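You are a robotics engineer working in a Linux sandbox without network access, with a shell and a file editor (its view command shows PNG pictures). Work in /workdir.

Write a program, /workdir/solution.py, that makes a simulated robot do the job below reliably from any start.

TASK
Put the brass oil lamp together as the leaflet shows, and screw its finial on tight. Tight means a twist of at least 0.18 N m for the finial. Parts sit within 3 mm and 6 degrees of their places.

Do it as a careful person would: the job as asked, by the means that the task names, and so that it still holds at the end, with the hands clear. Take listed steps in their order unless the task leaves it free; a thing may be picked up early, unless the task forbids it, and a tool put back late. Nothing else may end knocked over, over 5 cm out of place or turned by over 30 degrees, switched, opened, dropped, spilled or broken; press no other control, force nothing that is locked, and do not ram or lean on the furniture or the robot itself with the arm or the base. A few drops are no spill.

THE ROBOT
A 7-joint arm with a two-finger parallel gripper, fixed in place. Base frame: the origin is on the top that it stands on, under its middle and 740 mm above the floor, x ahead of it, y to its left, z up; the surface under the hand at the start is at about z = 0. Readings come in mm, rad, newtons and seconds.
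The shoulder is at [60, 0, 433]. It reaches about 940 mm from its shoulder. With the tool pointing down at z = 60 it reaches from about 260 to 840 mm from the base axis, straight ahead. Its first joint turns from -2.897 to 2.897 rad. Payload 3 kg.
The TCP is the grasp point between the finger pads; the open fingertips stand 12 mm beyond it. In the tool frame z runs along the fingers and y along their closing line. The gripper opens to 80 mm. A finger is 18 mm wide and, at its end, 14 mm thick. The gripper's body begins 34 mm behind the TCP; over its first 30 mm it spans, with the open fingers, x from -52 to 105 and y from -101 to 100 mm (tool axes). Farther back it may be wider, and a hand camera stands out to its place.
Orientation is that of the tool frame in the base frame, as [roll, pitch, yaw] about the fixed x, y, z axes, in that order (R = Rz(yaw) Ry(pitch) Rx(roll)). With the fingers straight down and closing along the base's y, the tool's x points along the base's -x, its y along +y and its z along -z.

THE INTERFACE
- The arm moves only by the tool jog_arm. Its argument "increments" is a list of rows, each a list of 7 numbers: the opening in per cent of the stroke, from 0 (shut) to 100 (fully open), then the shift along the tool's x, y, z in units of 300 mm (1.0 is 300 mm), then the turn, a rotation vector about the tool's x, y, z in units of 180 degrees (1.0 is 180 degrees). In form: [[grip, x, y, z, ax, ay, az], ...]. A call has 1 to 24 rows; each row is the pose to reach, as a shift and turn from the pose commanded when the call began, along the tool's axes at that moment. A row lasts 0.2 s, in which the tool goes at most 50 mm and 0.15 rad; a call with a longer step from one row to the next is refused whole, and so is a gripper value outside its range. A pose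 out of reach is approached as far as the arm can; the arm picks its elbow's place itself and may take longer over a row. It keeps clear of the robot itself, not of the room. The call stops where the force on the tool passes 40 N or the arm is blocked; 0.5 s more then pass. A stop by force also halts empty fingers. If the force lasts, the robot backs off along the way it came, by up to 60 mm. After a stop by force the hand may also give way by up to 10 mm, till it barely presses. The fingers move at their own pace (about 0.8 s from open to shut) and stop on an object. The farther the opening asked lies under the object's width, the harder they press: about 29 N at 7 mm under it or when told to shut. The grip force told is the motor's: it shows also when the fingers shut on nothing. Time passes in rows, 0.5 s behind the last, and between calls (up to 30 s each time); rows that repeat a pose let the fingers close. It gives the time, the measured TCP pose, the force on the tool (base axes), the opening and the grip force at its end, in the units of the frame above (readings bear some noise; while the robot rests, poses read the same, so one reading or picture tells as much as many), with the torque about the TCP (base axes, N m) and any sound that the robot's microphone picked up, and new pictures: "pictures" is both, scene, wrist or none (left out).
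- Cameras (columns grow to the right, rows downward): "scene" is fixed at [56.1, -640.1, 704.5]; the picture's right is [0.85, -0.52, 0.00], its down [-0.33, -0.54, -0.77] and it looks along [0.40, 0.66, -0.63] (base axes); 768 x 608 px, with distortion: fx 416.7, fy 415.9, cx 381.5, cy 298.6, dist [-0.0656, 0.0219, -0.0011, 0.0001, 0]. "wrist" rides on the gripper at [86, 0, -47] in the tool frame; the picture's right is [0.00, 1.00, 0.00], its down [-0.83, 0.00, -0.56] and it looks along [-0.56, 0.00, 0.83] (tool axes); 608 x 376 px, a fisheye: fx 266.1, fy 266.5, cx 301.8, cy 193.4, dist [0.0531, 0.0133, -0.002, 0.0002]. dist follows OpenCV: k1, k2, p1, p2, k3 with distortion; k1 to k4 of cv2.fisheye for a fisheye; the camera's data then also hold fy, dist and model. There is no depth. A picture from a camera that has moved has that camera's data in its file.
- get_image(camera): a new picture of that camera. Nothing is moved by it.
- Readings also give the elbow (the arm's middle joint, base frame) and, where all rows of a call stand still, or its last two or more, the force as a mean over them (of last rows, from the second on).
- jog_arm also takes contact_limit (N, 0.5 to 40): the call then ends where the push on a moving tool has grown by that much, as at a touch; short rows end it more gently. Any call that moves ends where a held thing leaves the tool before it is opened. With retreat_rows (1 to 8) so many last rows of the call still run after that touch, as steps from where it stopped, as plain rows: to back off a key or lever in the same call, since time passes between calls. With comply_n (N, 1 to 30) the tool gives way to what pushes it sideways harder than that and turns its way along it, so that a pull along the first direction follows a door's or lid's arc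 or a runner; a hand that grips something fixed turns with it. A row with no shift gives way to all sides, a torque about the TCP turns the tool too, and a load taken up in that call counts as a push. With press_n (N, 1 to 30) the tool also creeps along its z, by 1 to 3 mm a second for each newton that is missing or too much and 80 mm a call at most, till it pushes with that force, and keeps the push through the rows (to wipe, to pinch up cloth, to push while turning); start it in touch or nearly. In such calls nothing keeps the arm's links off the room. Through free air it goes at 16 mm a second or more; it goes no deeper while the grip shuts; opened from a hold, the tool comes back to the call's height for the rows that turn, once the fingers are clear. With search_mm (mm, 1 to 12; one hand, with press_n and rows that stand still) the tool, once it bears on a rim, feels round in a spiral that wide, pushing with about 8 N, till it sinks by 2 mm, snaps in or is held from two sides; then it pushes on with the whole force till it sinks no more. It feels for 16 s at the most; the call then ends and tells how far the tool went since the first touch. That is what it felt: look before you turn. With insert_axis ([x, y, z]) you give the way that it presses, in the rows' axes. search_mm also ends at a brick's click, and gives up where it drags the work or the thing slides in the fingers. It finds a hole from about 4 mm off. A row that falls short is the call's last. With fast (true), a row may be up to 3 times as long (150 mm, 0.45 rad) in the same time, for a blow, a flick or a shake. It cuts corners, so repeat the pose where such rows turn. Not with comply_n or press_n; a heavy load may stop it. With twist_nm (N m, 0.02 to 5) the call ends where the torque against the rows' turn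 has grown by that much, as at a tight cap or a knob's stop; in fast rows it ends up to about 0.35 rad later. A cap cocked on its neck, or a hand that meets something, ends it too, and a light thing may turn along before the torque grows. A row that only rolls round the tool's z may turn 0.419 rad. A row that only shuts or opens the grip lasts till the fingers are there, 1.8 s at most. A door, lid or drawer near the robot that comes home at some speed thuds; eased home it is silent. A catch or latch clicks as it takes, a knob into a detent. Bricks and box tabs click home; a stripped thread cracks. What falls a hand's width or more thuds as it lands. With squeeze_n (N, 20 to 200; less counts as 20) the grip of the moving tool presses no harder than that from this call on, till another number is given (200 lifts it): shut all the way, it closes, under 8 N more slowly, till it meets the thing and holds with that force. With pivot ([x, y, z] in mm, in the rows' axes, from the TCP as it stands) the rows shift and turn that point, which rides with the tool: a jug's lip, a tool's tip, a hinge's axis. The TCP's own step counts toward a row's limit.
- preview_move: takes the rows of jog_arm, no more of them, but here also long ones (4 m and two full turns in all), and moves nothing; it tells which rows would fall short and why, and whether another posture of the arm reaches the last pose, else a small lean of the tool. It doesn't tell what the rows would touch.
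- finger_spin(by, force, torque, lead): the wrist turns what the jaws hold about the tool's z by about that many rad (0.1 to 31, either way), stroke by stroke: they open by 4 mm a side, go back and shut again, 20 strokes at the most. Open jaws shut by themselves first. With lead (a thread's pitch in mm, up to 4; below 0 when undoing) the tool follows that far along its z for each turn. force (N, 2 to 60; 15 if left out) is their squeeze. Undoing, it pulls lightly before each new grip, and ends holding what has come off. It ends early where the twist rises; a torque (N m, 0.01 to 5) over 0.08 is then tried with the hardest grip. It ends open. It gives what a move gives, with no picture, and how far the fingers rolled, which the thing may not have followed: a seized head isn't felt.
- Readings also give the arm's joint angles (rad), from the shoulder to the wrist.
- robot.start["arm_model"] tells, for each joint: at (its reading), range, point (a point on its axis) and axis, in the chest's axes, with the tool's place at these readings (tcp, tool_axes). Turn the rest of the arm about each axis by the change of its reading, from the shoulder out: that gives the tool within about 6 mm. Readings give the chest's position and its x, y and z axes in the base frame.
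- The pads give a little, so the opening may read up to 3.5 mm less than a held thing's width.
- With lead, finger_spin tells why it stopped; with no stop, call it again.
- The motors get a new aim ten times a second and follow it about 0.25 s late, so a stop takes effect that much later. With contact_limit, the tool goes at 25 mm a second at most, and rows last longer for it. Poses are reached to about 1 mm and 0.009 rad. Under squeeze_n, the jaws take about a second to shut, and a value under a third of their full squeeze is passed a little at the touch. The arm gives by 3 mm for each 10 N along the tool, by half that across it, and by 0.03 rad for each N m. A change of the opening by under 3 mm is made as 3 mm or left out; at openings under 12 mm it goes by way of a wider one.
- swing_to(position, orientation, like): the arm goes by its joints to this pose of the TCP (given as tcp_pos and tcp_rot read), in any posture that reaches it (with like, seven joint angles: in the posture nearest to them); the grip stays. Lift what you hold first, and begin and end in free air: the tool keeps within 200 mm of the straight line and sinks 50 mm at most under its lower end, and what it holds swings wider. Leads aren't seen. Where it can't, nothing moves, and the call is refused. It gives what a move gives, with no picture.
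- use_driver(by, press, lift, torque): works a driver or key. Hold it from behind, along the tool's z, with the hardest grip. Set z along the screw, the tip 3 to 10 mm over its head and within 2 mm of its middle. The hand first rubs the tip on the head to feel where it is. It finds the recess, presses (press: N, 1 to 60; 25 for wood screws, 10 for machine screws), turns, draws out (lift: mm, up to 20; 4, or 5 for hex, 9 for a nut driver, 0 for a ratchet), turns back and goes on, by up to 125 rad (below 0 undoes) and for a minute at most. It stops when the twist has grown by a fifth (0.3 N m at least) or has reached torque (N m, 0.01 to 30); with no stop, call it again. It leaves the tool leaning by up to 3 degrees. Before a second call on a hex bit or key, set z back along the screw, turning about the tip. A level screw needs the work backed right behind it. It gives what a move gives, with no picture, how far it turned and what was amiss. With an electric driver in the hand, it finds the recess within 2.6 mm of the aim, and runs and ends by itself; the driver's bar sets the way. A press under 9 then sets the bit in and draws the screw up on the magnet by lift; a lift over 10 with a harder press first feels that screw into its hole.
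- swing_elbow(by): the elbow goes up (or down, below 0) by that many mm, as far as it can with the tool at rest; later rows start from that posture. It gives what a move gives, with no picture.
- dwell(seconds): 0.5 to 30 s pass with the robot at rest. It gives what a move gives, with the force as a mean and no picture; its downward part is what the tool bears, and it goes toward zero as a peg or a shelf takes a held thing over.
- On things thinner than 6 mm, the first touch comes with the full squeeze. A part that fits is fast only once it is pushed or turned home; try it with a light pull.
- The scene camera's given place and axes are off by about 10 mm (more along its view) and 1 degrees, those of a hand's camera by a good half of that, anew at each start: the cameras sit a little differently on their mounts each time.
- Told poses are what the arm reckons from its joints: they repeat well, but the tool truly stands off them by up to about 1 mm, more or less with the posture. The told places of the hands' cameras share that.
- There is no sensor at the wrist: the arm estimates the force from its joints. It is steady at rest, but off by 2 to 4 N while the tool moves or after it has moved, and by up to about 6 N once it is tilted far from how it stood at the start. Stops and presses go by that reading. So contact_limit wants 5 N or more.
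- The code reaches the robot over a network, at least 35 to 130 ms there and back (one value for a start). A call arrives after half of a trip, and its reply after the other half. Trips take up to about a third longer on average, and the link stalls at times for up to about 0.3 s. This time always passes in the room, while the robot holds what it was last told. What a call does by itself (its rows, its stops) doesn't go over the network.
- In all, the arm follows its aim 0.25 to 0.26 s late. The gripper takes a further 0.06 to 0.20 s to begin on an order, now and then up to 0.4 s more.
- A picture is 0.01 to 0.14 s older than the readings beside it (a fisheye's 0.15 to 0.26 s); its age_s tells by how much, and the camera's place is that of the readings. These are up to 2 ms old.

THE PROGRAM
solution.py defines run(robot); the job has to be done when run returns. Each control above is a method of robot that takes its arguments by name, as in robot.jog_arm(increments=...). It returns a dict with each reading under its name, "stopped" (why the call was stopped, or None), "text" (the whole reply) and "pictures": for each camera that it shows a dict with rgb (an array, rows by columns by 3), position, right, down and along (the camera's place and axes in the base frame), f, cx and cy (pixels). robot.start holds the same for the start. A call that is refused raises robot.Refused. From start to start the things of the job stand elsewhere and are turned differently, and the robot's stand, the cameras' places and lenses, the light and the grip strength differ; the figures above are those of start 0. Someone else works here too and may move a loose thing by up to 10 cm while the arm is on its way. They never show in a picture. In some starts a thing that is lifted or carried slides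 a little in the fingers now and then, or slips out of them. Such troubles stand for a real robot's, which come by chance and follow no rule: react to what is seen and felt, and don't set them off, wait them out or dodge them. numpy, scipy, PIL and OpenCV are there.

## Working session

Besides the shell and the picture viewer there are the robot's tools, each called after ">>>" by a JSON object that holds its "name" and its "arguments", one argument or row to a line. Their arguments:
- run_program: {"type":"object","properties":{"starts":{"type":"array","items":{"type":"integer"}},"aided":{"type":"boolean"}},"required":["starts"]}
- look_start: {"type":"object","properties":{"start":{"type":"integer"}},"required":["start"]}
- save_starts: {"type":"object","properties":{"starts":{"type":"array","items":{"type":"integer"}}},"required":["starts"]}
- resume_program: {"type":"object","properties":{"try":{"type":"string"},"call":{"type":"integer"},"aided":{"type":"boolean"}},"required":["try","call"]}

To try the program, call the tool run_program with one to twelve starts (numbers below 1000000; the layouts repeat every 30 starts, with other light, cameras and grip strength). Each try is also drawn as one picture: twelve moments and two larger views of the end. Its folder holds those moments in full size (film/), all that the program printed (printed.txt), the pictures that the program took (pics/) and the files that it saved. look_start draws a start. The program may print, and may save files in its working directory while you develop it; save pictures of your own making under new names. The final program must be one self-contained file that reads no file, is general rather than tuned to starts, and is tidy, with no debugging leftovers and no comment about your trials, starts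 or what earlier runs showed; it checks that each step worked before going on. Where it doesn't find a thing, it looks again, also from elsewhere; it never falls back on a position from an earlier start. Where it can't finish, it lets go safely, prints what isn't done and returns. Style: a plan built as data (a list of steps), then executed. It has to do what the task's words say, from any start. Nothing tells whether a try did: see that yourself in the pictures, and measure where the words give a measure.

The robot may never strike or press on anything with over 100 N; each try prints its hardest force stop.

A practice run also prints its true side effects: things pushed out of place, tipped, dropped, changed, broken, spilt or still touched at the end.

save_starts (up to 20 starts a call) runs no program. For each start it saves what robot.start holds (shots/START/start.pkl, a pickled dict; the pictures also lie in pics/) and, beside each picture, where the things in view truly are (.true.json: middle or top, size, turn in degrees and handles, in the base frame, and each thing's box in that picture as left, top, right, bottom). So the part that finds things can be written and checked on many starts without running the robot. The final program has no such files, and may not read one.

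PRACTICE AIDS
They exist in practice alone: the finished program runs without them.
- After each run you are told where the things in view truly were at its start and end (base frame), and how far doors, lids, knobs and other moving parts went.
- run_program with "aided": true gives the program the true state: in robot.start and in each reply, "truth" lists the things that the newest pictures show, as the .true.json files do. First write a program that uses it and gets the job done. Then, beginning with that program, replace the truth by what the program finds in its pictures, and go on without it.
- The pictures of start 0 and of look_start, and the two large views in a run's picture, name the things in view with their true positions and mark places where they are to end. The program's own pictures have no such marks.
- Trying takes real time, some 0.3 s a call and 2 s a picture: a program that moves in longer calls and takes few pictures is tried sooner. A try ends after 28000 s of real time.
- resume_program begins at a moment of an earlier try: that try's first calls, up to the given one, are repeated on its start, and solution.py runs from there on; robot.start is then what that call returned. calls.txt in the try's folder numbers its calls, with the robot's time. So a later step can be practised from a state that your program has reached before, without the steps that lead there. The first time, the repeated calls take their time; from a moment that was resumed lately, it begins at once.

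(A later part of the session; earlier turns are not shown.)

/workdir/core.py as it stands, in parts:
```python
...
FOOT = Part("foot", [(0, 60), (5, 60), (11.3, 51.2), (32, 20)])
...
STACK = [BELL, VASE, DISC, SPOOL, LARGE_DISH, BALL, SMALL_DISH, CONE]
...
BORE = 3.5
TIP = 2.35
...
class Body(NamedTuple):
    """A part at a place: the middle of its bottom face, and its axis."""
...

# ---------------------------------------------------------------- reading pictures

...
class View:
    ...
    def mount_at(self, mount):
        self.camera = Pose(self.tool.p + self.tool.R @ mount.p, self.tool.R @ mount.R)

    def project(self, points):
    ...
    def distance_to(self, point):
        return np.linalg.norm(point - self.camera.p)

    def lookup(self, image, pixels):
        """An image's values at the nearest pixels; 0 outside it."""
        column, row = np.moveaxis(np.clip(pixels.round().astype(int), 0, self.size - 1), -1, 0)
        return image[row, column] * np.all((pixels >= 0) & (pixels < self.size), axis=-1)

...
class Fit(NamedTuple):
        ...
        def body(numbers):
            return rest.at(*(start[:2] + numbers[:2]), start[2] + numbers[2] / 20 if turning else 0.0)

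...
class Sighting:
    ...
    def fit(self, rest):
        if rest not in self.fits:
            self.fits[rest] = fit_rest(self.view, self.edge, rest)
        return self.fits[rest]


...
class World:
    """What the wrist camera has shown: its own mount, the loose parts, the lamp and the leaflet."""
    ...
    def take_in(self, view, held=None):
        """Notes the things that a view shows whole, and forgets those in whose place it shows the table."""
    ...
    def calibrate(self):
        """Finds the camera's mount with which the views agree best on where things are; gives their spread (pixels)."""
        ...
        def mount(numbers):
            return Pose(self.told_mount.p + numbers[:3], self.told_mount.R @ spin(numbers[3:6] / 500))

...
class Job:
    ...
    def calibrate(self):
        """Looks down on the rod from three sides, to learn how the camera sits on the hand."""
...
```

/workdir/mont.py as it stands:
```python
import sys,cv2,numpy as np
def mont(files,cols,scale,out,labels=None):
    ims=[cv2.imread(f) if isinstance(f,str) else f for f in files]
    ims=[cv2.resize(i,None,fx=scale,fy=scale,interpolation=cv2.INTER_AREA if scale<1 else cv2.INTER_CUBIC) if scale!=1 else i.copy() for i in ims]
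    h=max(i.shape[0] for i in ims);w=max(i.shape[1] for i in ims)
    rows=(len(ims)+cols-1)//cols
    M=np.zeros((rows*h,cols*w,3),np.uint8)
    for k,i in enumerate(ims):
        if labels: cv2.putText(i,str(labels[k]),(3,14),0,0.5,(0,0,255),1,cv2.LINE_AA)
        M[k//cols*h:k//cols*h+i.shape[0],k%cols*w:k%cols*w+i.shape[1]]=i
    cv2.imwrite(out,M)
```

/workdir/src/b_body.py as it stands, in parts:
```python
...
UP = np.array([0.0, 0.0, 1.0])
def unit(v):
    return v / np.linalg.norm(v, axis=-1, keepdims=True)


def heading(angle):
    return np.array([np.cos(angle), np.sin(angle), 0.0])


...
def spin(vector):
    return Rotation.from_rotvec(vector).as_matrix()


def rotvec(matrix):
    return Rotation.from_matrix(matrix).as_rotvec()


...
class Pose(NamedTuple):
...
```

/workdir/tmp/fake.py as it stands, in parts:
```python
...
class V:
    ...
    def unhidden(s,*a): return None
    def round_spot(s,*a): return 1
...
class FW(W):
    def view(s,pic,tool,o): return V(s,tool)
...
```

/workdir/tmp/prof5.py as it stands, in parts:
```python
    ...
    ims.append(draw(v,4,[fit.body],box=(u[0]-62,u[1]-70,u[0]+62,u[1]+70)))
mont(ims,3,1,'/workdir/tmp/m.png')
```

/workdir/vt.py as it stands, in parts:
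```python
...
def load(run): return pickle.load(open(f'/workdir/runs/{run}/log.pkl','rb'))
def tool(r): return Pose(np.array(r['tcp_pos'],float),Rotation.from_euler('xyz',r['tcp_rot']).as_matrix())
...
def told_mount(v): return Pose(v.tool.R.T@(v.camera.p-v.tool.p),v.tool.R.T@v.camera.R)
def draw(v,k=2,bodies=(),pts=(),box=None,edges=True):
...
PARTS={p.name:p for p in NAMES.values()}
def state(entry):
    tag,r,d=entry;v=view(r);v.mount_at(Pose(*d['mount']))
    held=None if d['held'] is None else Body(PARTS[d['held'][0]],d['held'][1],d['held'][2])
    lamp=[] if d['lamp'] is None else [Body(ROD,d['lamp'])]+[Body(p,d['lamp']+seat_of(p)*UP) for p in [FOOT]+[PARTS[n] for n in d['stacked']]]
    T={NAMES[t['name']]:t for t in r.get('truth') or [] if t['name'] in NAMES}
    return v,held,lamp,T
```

>>> {"name": "run_program", "arguments": {
  "starts": [22],
  "aided": true
}}

```text
start 22: the program ran to its end; ended at 152 s after 61 calls; force stops 0; side effects: none; picture: runs/029_start22/film.png
truly, at the start (base frame, mm): lamp foot middle [13.0, 663.0, 103.0], turned 165.0 degrees; bell piece middle [120.0, 255.0, 9.0], turned -113.0 degrees; vase piece middle [192.0, 502.0, 15.0], turned -163.0 degrees; disc piece middle [107.0, 426.0, 6.0], turned 124.0 degrees; spool piece middle [263.0, 638.0, 12.0], turned -178.0 degrees; large oil dish middle [230.0, 367.0, 13.0], turned -110.0 degrees; ball piece middle [294.0, 747.0, 10.0], turned 19.0 degrees; small oil dish middle [155.0, 660.0, 11.0], turned 133.0 degrees; cone piece middle [7.0, 370.0, 6.0], turned -146.0 degrees; finial middle [446.0, 615.0, 14.0], turned -165.0 degrees
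truly, at the end (base frame, mm): lamp foot middle [13.0, 663.0, 103.0], turned 165.0 degrees; bell piece middle [120.0, 255.0, 9.0], turned -113.0 degrees; vase piece middle [192.0, 502.0, 15.0], turned -163.0 degrees; disc piece middle [107.0, 426.0, 6.0], turned 124.0 degrees; spool piece middle [263.0, 638.0, 12.0], turned -178.0 degrees; large oil dish middle [230.0, 367.0, 13.0], turned -110.0 degrees; ball piece middle [294.0, 747.0, 10.0], turned 19.0 degrees; small oil dish middle [155.0, 660.0, 11.0], turned 133.0 degrees; cone piece middle [7.0, 370.0, 6.0], turned -146.0 degrees; finial middle [446.0, 615.0, 14.0], turned -165.0 degrees; leaflet middle [461.0, 335.0, 133.0], turned -92.0 degrees
```

```bash
cd /workdir && cat $(ls -d runs/*_start22 | tail -1)/exp.txt; grep -c ok tmp/var1.txt; grep FAIL tmp/var1.txt | cut -c1-70
```

```text
294 at [-1.06 -1.03  1.26  2.94  1.16  1.1  -2.77] fk [ 0.03 -0.24  0.19]
  down [-1.11 -0.97  1.38  2.94  1.25  1.02 -2.8 ]
  grip [-1.19 -0.92  1.5   2.93  1.34  0.95 -2.84] [0.8 0.2 0. ]
  wiggle True [-1.19 -0.92  1.5   2.93  1.35  0.94 -2.85] [ 0.7 -0.2 -0.5]
  wiggle True [-1.19 -0.92  1.5   2.93  1.35  0.95 -2.85] [ 0.9 -0.1 -0.5]
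  wiggle True [-1.18 -0.92  1.5   2.93  1.35  0.95 -2.85] [ 0.9  0.2 -0.2]
  wiggle True [-1.19 -0.93  1.5   2.93  1.35  0.95 -2.85] [ 0.7  0.4 -0.4]
  wiggle True [-1.19 -0.93  1.5   2.93  1.35  0.96 -2.85] [0.7 0.3 0. ]
305 at [-0.95 -0.72  1.11  2.94  0.94  0.83 -2.81] fk [ 0.02 -0.02 -0.08]
  down [-1.   -0.62  1.2   2.95  0.97  0.71 -2.81]
  grip [-1.11 -0.5   1.33  2.94  1.02  0.58 -2.84] [-0.1 -0.1  0.5]
  wiggle True [-1.12 -0.5   1.34  2.94  1.02  0.58 -2.85] [ 0.3 -0.3  0.4]
  wiggle True [-1.12 -0.5   1.34  2.94  1.03  0.58 -2.86] [ 0.  -0.3  0.4]
  wiggle True [-1.12 -0.5   1.34  2.94  1.03  0.58 -2.85] [ 0.  -0.3  0.2]
  wiggle True [-1.13 -0.51  1.35  2.94  1.04  0.59 -2.86] [-0.1 -0.4  0.2]
  wiggle True [-1.13 -0.51  1.35  2.94  1.04  0.59 -2.86] [ 0.1 -0.4  0.2]
321 at [-0.89 -0.57  1.01  2.92  0.77  0.71 -2.69] fk [-0.51  0.29 -0.52]
  down [-0.96 -0.46  1.1   2.92  0.79  0.59 -2.69]
  grip [-1.07 -0.31  1.21  2.92  0.74  0.44 -2.66] [ 0.7 -0.6 -0.3]
  wiggle True [-1.07 -0.32  1.21  2.92  0.77  0.44 -2.68] [ 0.3 -0.8 -0.4]
  wiggle True [-1.07 -0.32  1.22  2.92  0.76  0.44 -2.68] [ 0.1 -0.7 -0.3]
  wiggle True [-1.07 -0.31  1.21  2.93  0.76  0.43 -2.67] [ 0.1 -0.6 -0.5]
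  wiggle True [-1.07 -0.32  1.21  2.92  0.76  0.44 -2.67] [ 0.4 -0.6 -0.3]
  wiggle True [-1.07 -0.31  1.21  2.92  0.76  0.44 -2.67] [ 0.3 -0.8 -0.5]
327 at [-0.92 -0.55  1.03  2.9   0.76  0.71 -2.68] fk [0.24 0.27 0.1 ]
  down [-0.97 -0.43  1.1   2.91  0.75  0.57 -2.68]
  grip [-1.09 -0.3   1.23  2.91  0.71  0.43 -2.64] [ 0.  -0.2 -0.3]
  wiggle True [-1.1  -0.3   1.23  2.91  0.72  0.43 -2.65] [ 0.  -0.3 -0.5]
  wiggle True [-1.1  -0.3   1.23  2.91  0.72  0.43 -2.65] [-0.1 -0.2 -0.4]
  wiggle True [-1.1  -0.3   1.23  2.91  0.73  0.44 -2.65] [-0.3 -0.2 -0.3]
  wiggle True [-1.1  -0.3   1.23  2.91  0.72  0.43 -2.65] [ 0.2 -0.1 -0.4]
  wiggle True [-1.1  -0.29  1.23  2.91  0.72  0.43 -2.65] [ 0.1  0.1 -0.6]
340 at [-0.03 -0.3  -0.04  2.91 -0.01  0.53 -2.84] fk [ 0.38  0.09 -0.08]
  down [-0.03 -0.21 -0.03  2.91 -0.03  0.44 -2.83]
  grip [-0.02 -0.11 -0.04  2.91 -0.01  0.34 -2.85] [0. 0. 0.]
  wiggle True [ 0.02 -0.11 -0.09  2.91 -0.02  0.34 -2.84] [ 0.  -0.4 -0.2]
  wiggle True [ 0.05 -0.11 -0.12  2.91 -0.04  0.34 -2.83] [ 0.1  0.3 -0.1]
  wiggle True [-0.   -0.11 -0.06  2.91 -0.01  0.34 -2.85] [ 0.1 -0.1  0. ]
  wiggle True [ 0.03 -0.11 -0.1   2.91 -0.03  0.34 -2.84] [ 0.1 -0.1  0.1]
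  wiggle True [ 0.06 -0.11 -0.13  2.91 -0.04  0.33 -2.82] [ 0.1 -0.3 -0.2]
74
136 FAIL put the cone on the rod bam com coe com coe com coe com coe c
152 FAIL put the ball on the rod bam bae bam bae bam bae bam bae bam b
168 FAIL put the vase on the rod vam vae vam vae vam vae vam vae vam v
```

```bash
cd /workdir && grep -v "  pic " runs/027_start22/trace.txt | awk '$1>385 && $1<660' | grep -v "X visit\|X check\|X travel\|search" | cut -c1-175; grep -E " X take|left the|thud" runs/027_start5/trace.txt | cut -c1-175
```

```text
 387.2     close cone moved [0.1 0.1 0. ] lean 0 n 86 bore 1 res 0.44 err [ 2.1 -0.8  0. ] tilt 0
 389.8     close cone moved [-0.1 -0.1 -0. ] lean 0 n 62 bore 1 res 0.28 err [ 3.2  0.1 -0. ] tilt 0
 395.0     close cone moved [ 2.2 -1.1 -0. ] lean 0 n 73 bore 1 res 0.35 err [ 2.4  1.1 -0. ] tilt 0
 397.8 take cone threading_grips True q [1.1 0.7 0.3 2.1 0.1 1.1 0.4] tilt 0.72 gap 28.8 N 37.5
 403.1     close cone moved [-0.1 -0.1 -0.4] lean 0 n 47 bore 1 res 0.14 err [ 3.2 -1.3 -0.6] tilt 1
 403.1     close cone moved [-0.  -0.1 -0.5] lean 0 n 47 bore 1 res 0.14 err [ 3.2 -1.2 -0.7] tilt 1
 403.1 sight lamp [ 14.9 661.9   0. ] [ 1.9 -1.1] q [1.1 0.9 0.5 1.3 0.2 1.3 1. ]
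 409.6 enter [  0.3  -0.4 199.6]
 419.4     height cone 1.5 [  1.5 415.  589. ] [13.0, 663.0, 190.0]
 419.4 sits_at cone True real 483 q [ 2.   0.3 -0.3  2.4 -0.2  0.2  0.5]
 421.2   X take OutOfReach no pose for it is in reach and clear
 430.4     close finial moved [ 0.  -0.1 -0. ] lean 0 n 80 bore 0 res 0.38 err [-0.9 -2.4 -0.5] tilt 90
 433.1     close finial moved [ 0.9 -1.4  0. ] lean 0 n 82 bore 0 res 0.55 err [-0.  -3.6 -0.5] tilt 90
 438.5     close finial moved [-0.9 -5.1 -0. ] lean 0 n 23 bore 0 res 0.22 err [ 0.1 -6.8  0.5] tilt 91
 440.0   X take Failure the fingers did not close on the finial as they should
 442.2 sits_at finial False real 503 q [ 1.5  1.1 -0.6  1.2  0.5  1.   1.9]
 443.4   X take OutOfReach no pose for it is in reach and clear
 451.4     close finial moved [ 0.1 -0.  -0. ] lean 0 n 83 bore 0 res 0.34 err [-0.8 -2.6 -0.5] tilt 90
 454.1     close finial moved [ 0.9 -1.3 -0. ] lean 0 n 82 bore 0 res 0.52 err [-0.  -3.9 -0.5] tilt 90
 458.9     close finial moved [-0.8 -3.5 -0. ] lean 0 n 47 bore 0 res 0.36 err [ 0.2 -5.4  0.5] tilt 92
 461.8 take finial endwise_grips True q [ 1.6  1.2 -0.8  1.2  0.8  1.1  1.9] tilt -0.12 gap 43.8 N 37.6
 472.4   ! jog_arm start_thread>fetch>stand_up>put_down>move tcp [190.2 503.4  15.9] gap 43.8 F [-1.2, -0.1, -0.1] stopped in row 9: the force on the tool changed by as much a
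 476.0 put_down [('finial', array([195.2, 503.4,  13.5]), array([ 0.4, -0.9,  0. ]))]
 483.1     close finial moved [ 0.  -0.1  0. ] lean 0 n 59 bore 0 res 0.36 err [ 0.4  3.  -0.5] tilt 90
 485.9     close finial moved [-2.   4.5 -0. ] lean 0 n 73 bore 0 res 0.44 err [-1.6  7.6 -0.5] tilt 90
 490.5     close finial False n 0 bore 0 res 0.00
 492.5   ! jog_arm start_thread>fetch>stand_up>take>leave>move tcp [206.7 476.9  79.9] gap 0.0 F [0.6, 1.0, -0.3] stopped in row 7: the held thing left the tool; the commanded
 493.9   X take Failure the finial slipped out of the fingers
 499.7     height finial None [  -6.  -226.5  693. ] [198.0, 445.0, 11.0]
 502.6     height finial None [  -6.  -295.5  684. ] [198.0, 445.0, 11.0]
 505.7     height finial None [  -6.  -329.5  698. ] [198.0, 445.0, 11.0]
 505.7 sits_at finial False real 567 q [ 1.2  0.7  0.3  1.4  0.1  1.2 -2.1]
 511.2     close finial moved [-0.3 -0.2 -0. ] lean 0 n 75 bore 0 res 0.47 err [-3.7  0.6 -0.9] tilt 115
 514.1     close finial moved [-6.5 -3.9 -0. ] lean 0 n 77 bore 0 res 0.35 err [-10.   -3.2  -0.9] tilt 115
 519.1     close finial False n 20 bore 0 res 0.70
 522.3 take finial moving_grips True q [ 0.8  0.7  0.3  2.   0.1  0.9 -2.6] tilt -0.52 gap 26.2 N 38.2
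 536.4 put_down [('finial', array([ 48.5, 312. ,  10.1]), array([-0. , -0.9, -0.4]))]
 541.3     close finial moved [ 0.1  0.2 -0. ] lean 0 n 67 bore 0 res 0.34 err [ 1.8  0.8 -0.9] tilt 115
 544.0     close finial moved [ 0.  -0.1 -0. ] lean 0 n 77 bore 0 res 0.50 err [ 1.7  1.3 -0.9] tilt 115
 548.7     close finial moved [2.3 0.6 0. ] lean 0 n 69 bore 0 res 0.57 err [2.  2.  0.1] tilt 115
 551.8 take finial moving_grips True q [ 1.5  0.5  0.1  2.3 -0.   0.9  0.1] tilt 0.60 gap 26.2 N 38.3
 561.8   ! jog_arm start_thread>fetch>stand_up>put_down>move tcp [-28.2 459.2  16.5] gap 26.2 F [-1.2, 0.0, 1.2] stopped in row 10: the force on the tool changed by as much as
 565.4 put_down [('finial', array([-23.9, 450.9,  10.1]), array([-0.1, -0.9, -0.4]))]
 570.4     close finial moved [0. 0. 0.] lean 0 n 80 bore 0 res 0.31 err [ 1.9  1.8 -0.9] tilt 115
 573.3     close finial moved [0.1 0.8 0. ] lean 0 n 87 bore 0 res 0.47 err [ 2.   3.1 -0.9] tilt 115
 578.9     close finial moved [2.4 0.1 0. ] lean 0 n 67 bore 0 res 0.42 err [2.4 3.2 0.1] tilt 115
 581.8 take finial moving_grips True q [ 1.7  0.4  0.   2.5 -0.1  0.3  0.3] tilt 0.00 gap 26.2 N 38.1
 592.5   ! jog_arm start_thread>fetch>stand_up>put_down>move tcp [-20.7 457.5  14.4] gap 26.2 F [-0.5, 0.4, 1.1] stopped in row 10: the force on the tool changed by as much as
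 596.1 put_down [('finial', array([-28.9, 453.3,  10.1]), array([-0.8, -0.5, -0.4]))]
 602.8     close finial moved [ 0.1  0.  -0. ] lean 0 n 59 bore 0 res 0.24 err [-2.6  1.1 -0.9] tilt 115
 605.7     close finial moved [ 0.1  0.  -0. ] lean 0 n 65 bore 0 res 0.39 err [-3.   0.8 -0.9] tilt 115
 610.7     close finial moved [-1.1  1.4 -0. ] lean 0 n 59 bore 0 res 0.61 err [-3.1  0.1  0.1] tilt 115
 612.8   ! jog_arm start_thread>fetch>stand_up>take>leave>move tcp [-27.4 455.8  97.6] gap 0.0 F [2.0, 0.3, -1.1] stopped in row 8: the held thing left the tool; the commanded
 614.6   X take Failure the finial slipped out of the fingers
 620.8     height finial None [ -5.  121.5 738. ] [25.0, 442.0, 22.0]
 622.9     height finial None [ -4.5 109.  748. ] [25.0, 442.0, 22.0]
 626.6     height finial None [  -6.  -260.5  698. ] [25.0, 442.0, 22.0]
 626.6 sits_at finial False real 708 q [ 1.1  0.2  0.5  2.3  0.3  0.3 -0.8]
 635.2     close finial moved [ 0.1 -0.1  0. ] lean 0 n 56 bore 0 res 0.44 err [0.9 1.4 0. ] tilt 0
 638.1     close finial moved [-0.  0.  0.] lean 0 n 75 bore 0 res 0.42 err [-0.   2.9  0. ] tilt 0
 642.8     close finial moved [1.2 2.5 0. ] lean 0 n 49 bore 0 res 0.29 err [-0.8  5.4  0. ] tilt 0
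 645.8 take finial threading_grips True q [ 1.6  0.4  0.   2.6 -0.1  0.2 -0.4] tilt 0.00 gap 26.6 N 38.0
 651.3     close finial moved [ 0.6 -1.  -0.2] lean 0 n 46 bore 0 res 0.25 err [ 0.3  4.3 -0.5] tilt 1
 651.3     close finial moved [ 0.7 -1.  -0.2] lean 0 n 46 bore 0 res 0.26 err [ 0.4  4.3 -0.5] tilt 1
 651.3 sight lamp [ 14.5 664.4   0. ] [1.5 1.4] q [ 1.6  0.8  0.1  1.4 -0.1  1.  -0.4]
 317.9   ! jog_arm thread>fetch>take>leave>move tcp [191.4 267.   56.7] gap 0.0 F [1.7, 0.5, -1.3] stopped in row 4: the held thing left the tool; the commanded pose is now th
 319.2   X take Failure the small dish slipped out of the fingers
 351.8   ! jog_arm thread>fetch>take>leave>move tcp [204.5 267.5  63.6] gap 0.0 F [0.5, -0.2, -1.2] stopped in row 5: the held thing left the tool; the commanded pose is now t
 353.1   X take Failure the small dish slipped out of the fingers
```

```bash
cd /workdir && grep -h "calibrate \[" runs/027_start*/trace.txt | cut -c1-110; grep -E "pic .*(calib|survey)" runs/027_start22/trace.txt | cut -c1-120; cat > tmp/show.py <<'EOF'
import sys; sys.path.insert(0,'/workdir')
from vt import *
log=load(sys.argv[1]);part=PARTS[sys.argv[2]];ims=[]
for t in map(float,sys.argv[3:]):
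    e=min(log,key=lambda e:abs(e[1]['time']-t));v,held,lamp,T=state(e);B=[]
    if part in T:
        c=T[part];a=np.sin(np.radians(c['tilt']))*heading(np.radians(c['yaw']))+np.cos(np.radians(c['tilt']))*UP
        B=[Body(part,np.array(c['centre'])-a*part.height/2,a)]
    im=draw(v,1,B);cv2.putText(im,'%.0f'%e[1]['time'],(5,20),0,.7,(0,255,255),2);ims.append(im)
ims+=[0*ims[0]]*(len(ims)%2)
cv2.imwrite('tmp/m.png',np.vstack([np.hstack(ims[i:i+2]) for i in range(0,len(ims),2)]))
EOF
OMP_NUM_THREADS=1 python3 tmp/show.py 027_start22 finial 433.1 438.5 485.9 490.5 514.1 642.8
```

```text
  12.3 calibrate [-5.9 -6.7  1.6] spread 0.14 tips 0 things 9 named 9
  26.9 calibrate [-4.  -4.5  6.1] spread 0.16 tips 3 things 10 named 10
  10.5 calibrate [-5.9  4.8  1.7] spread 0.09 tips 0 things 8 named 8
  26.0 calibrate [-2.7  1.4  3.8] spread 0.11 tips 3 things 10 named 10
   9.4 calibrate [-7.2 -5.3  2. ] spread 0.08 tips 0 things 9 named 9
  24.2 calibrate [-4.2 -6.7  9. ] spread 0.30 tips 3 things 9 named 9
  25.3 calibrate [-17.5  -4.    2.2] spread 0.08 tips 0 things 9 named 9
  41.1 calibrate [-12.2  -4.1  13.4] spread 0.11 tips 2 things 10 named 10
  13.4 calibrate [-1.4 -4.5  0.1] spread 0.09 tips 0 things 9 named 9
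  29.6 calibrate [-1.  -8.2  1.9] spread 0.11 tips 3 things 10 named 10
  11.5 calibrate [ 2.8  2.8 -1.2] spread 0.11 tips 0 things 10 named 10
  25.9 calibrate [ 4.6  0.3 -0.9] spread 0.16 tips 3 things 10 named 10
   5.7   pic 0 survey tcp [162.7 385.6 399.8] gap 80.0
   9.4   pic 1 survey tcp [387.3 228.7 399.7] gap 80.0
  15.9   pic 2 calibrate>look_down_on tcp [ 59.7 688.2 245. ] gap 80.0
  19.9   pic 3 calibrate>look_down_on tcp [ 11.5 734.9 244.8] gap 80.0
  24.2   pic 4 calibrate>look_down_on tcp [-25.  657.1 245.4] gap 80.0
  31.4   pic 5 calibrate>search>look_down_on tcp [151.6 371.8 260. ] gap 80.0
  34.7   pic 6 calibrate>search>look_down_on tcp [-74.6 358.4 259.8] gap 80.0
  38.9   pic 7 calibrate>search>look_down_on tcp [-260.9  522.1  260.4] gap 80.0
  44.6   pic 8 calibrate>search>look_down_on tcp [ 11.3 666.6 260.3] gap 80.0
```

View /workdir/tmp/m.png

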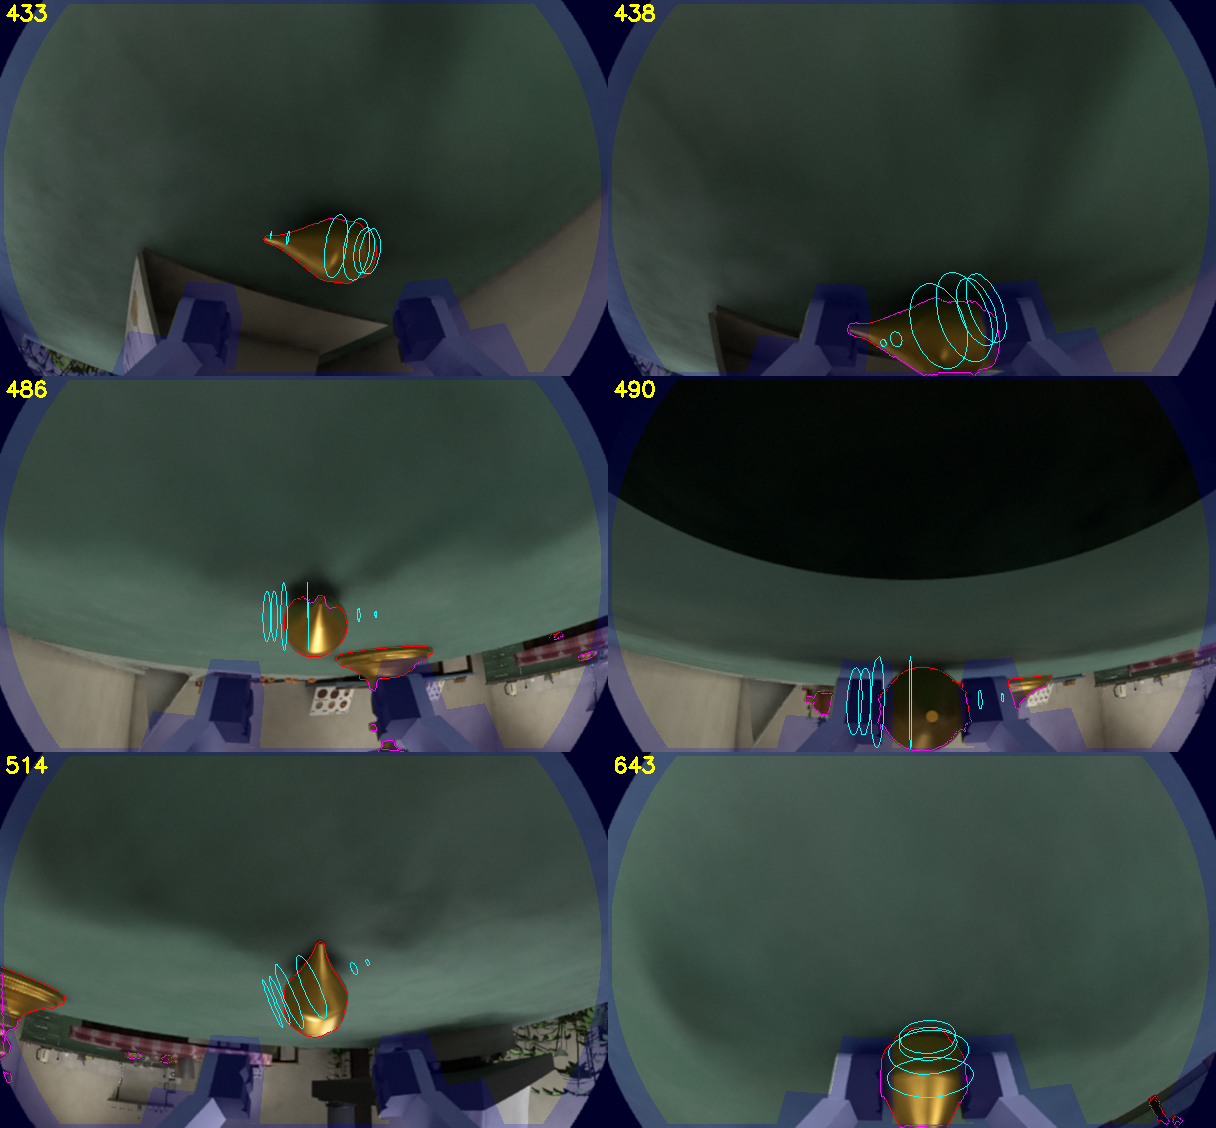

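```bash
cd /workdir && cat > tmp/cal.py <<'EOF'
import sys; sys.path.insert(0,'/workdir')
from vt import *
np.set_printoptions(precision=1,suppress=True,linewidth=200)
def best_mount(log):
    """mount from the true places: rod tips and bores in close views"""
    marks=[];m=Pose(*log[-1][2]['mount']);T0={}
    for e in log:
        v,held,lamp,T=state(e);v.mount_at(m)
        if e[0].endswith('sight') or e[0].startswith('calibrate>look'):
            if FOOT in T:
                P=np.r_[T[FOOT]['centre'][:2],207];px=v.round_spot(P,UP,TIP,7)
                if px is not None: marks.append((v,P,px))
        if e[0].endswith('take'):
            for p,t in T.items():
                if p in STACK and t['tilt']==0 and t['centre'][2]<20:
                    P=np.r_[t['centre'][:2],p.height]
                    if v.distance_to(P)<260 and unit(v.camera.p-P)[2]>.7 and v.lookup(v.unhidden(),v.project(P)):
                        px=v.round_spot(P,UP,BORE-.1,7,.25)
                        if px is not None: marks.append((v,P,px))
    def f(n):
        out=[]
        for v,P,px in marks:
            v.mount_at(Pose(m.p+n[:3],m.R@spin(n[3:]/500)));out.append((v.project(P)-px)*v.distance_to(P)/266)
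        return np.ravel(out)
    r=least_squares(f,np.zeros(6),loss='soft_l1',f_scale=.5);n=r.x;M=Pose(m.p+n[:3],m.R@spin(n[3:]/500))
    return M,len(marks),np.median(np.abs(r.fun))
def tcp_err(m,M): # where a point at the TCP is believed to be
    return m.p+m.R@(M.R.T@(-M.p))
if __name__=='__main__':
  from multiprocessing import Pool
  def go(run):
    log=load(run);M,n,res=best_mount(log);m=Pose(*log[-1][2]['mount']);t=told_mount(view(log[0][1]))
    pickle.dump(tuple(M),open(f'/workdir/runs/{run}/mount.pkl','wb'))
    return run,n,'%.2f'%res,'true-told',M.p-t.p,np.degrees(rotvec(t.R.T@M.R)),'used-true',m.p-M.p,np.degrees(rotvec(M.R.T@m.R)),'tcp err',tcp_err(m,M)
  for r in Pool(2).map(go,sys.argv[1:]): print(*r)
EOF
pkill -f tmp/fake.py; OMP_NUM_THREADS=1 python3 tmp/cal.py 027_start{1,2,3,5,22,26} 025_start{0,1,3,4,5} 023_start14;  grep -c ok tmp/var1.txt; grep FAIL tmp/var1.txt | cut -c1-70
```

```text
027_start1 42 0.41 true-told [-3.8 -5.5  6.2] [-0.6  0.5 -1. ] used-true [-0.6  0.5 -0.3] [ 0.1 -0.2  0.1] tcp err [-0.5  0.  -0.1]
027_start2 48 0.27 true-told [-2.9  1.9  4.8] [-0.   0.   0.4] used-true [ 0.2 -0.3 -0.7] [-0.1 -0.   0.1] tcp err [ 0.1 -0.5 -0.8]
027_start3 51 0.32 true-told [-2.5 -7.3  1.3] [ 0.1  0.3 -0.1] used-true [ 0.1 -0.4  0.4] [-0.1  0.   0.3] tcp err [ 0.  -0.6  0.2]
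027_start5 51 0.25 true-told [ 4.6  0.7 -1.9] [-0.2 -0.5  0.1] used-true [-1.  -0.1  0.6] [ 0.3 -0.1  0.3] tcp err [-0.7 -0.4  1.1]
027_start22 45 0.23 true-told [-3.9 -4.6 11.3] [-0.3  0.7 -0.2] used-true [-1.6 -2.3 -2.2] [0.5 0.1 0. ] tcp err [-1.3 -2.2 -1.5]
027_start26 44 0.20 true-told [-10.4  -4.2  13.2] [ 0.4 -0.2 -0.4] used-true [-0.6 -0.4  0.1] [-0.1  0.1 -0.1] tcp err [-0.7 -0.2  0.1]
025_start0 43 0.34 true-told [ 2.3 -3.   4.7] [ 0.3 -0.1  0.7] used-true [ 0.1 -0.2  0.4] [-0.  -0.1 -0.2] tcp err [ 0.  -0.2  0.4]
025_start1 45 0.33 true-told [-4.  -5.3  5.7] [-0.5  0.4 -1.1] used-true [-0.7  0.3  0.1] [ 0.  -0.1  0.2] tcp err [-0.6 -0.1  0.1]
025_start3 47 0.28 true-told [-3.3 -7.2  1. ] [0.3 0.3 0.1] used-true [ 1.1 -0.2 -0.2] [-0.4 -0.   0.1] tcp err [ 0.8 -0.3 -0.8]
025_start4 46 0.27 true-told [ 5.8 -3.6 -7. ] [-0.2  0.7  0.1] used-true [-0.2 -0.3  1.3] [-0.  -0.1  0. ] tcp err [-0.2 -0.4  1.3]
025_start5 34 0.22 true-told [ 4.6  0.9 -2.1] [-0.2 -0.6  0.1] used-true [-0.8 -0.4  0.6] [0.2 0.  0.1] tcp err [-0.6 -0.4  1. ]
023_start14 49 0.19 true-told [1.  7.7 5.8] [0.6 0.4 0. ] used-true [-0.2 -0.1  0.1] [-0.1 -0.  -0.1] tcp err [-0.3 -0.1 -0.1]
78
136 FAIL put the cone on the rod bam com coe com coe com coe com coe c
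152 FAIL put the ball on the rod bam bae bam bae bam bae bam bae bam b
168 FAIL put the vase on the rod vam vae vam vae vam vae vam vae vam v
```

```bash
cd /workdir && cat > tmp/cal2.py <<'EOF'
import sys; sys.path.insert(0,'/workdir')
from vt import *
import core
np.set_printoptions(precision=1,suppress=True,linewidth=200)
from cal import tcp_err
run=sys.argv[1];log=load(run);M=Pose(*pickle.load(open(f'runs/{run}/mount.pkl','rb')))
w=World(log[0][1]['pictures']['wrist'],tool(log[0][1]));first=True;ims=[]
_ls=core.least_squares;last=[]
def ls(*a,**k): r=_ls(*a,**k);last[:]=[r];return r
core.least_squares=ls
for tag,r,d in log:
    if not tag.startswith(('survey','calibrate>look')): break
    if first and tag.startswith('calib'): print(w.calibrate(),tcp_err(w.mount,M));first=False
    v=w.view(r['pictures']['wrist'],tool(r),80);w.take_in(v);w.views.append(v);tip=None
    if not first:
        tip=v.round_spot(w.named[FOOT].body.base+207*UP,UP,TIP,11);w.tips+=[(v,tip)]*(tip is not None)
        print('tilt %.2f az %.2f'%(np.arcsin(v.tool.R[2,0]),np.arctan2(v.tool.R[1,0],v.tool.R[0,0])),v.last_score)
    ims.append(draw(v,1,pts=[tip]))
names=[(p.name,w.views.index(s.view)) for p,t in w.named.items() for s in t.sightings if s.fit(t.rest).cost<0]+[('tip',i) for i in range(len(w.tips))]
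print(w.calibrate(),tcp_err(w.mount,M))
print([(n,e.round(1).tolist()) for n,e in zip(names,last[0].fun[:-6].reshape(-1,2)) if np.abs(e).max()>.5])
ims+=[0*ims[0]]*(len(ims)%2);cv2.imwrite('tmp/m.png',np.vstack([np.hstack(ims[i:i+2]) for i in range(0,len(ims),2)]))
EOF
OMP_NUM_THREADS=1 PYTHONPATH=tmp python3 tmp/cal2.py 027_start22
```

```text
Traceback (most recent call last):
  File "/workdir/tmp/cal2.py", line 2, in <module>
    from vt import *
  File "/workdir/vt.py", line 1, in <module>
    from core import *
  File "/workdir/core.py", line 7, in <module>
    import cv2
ModuleNotFoundError: No module named 'cv2'
```

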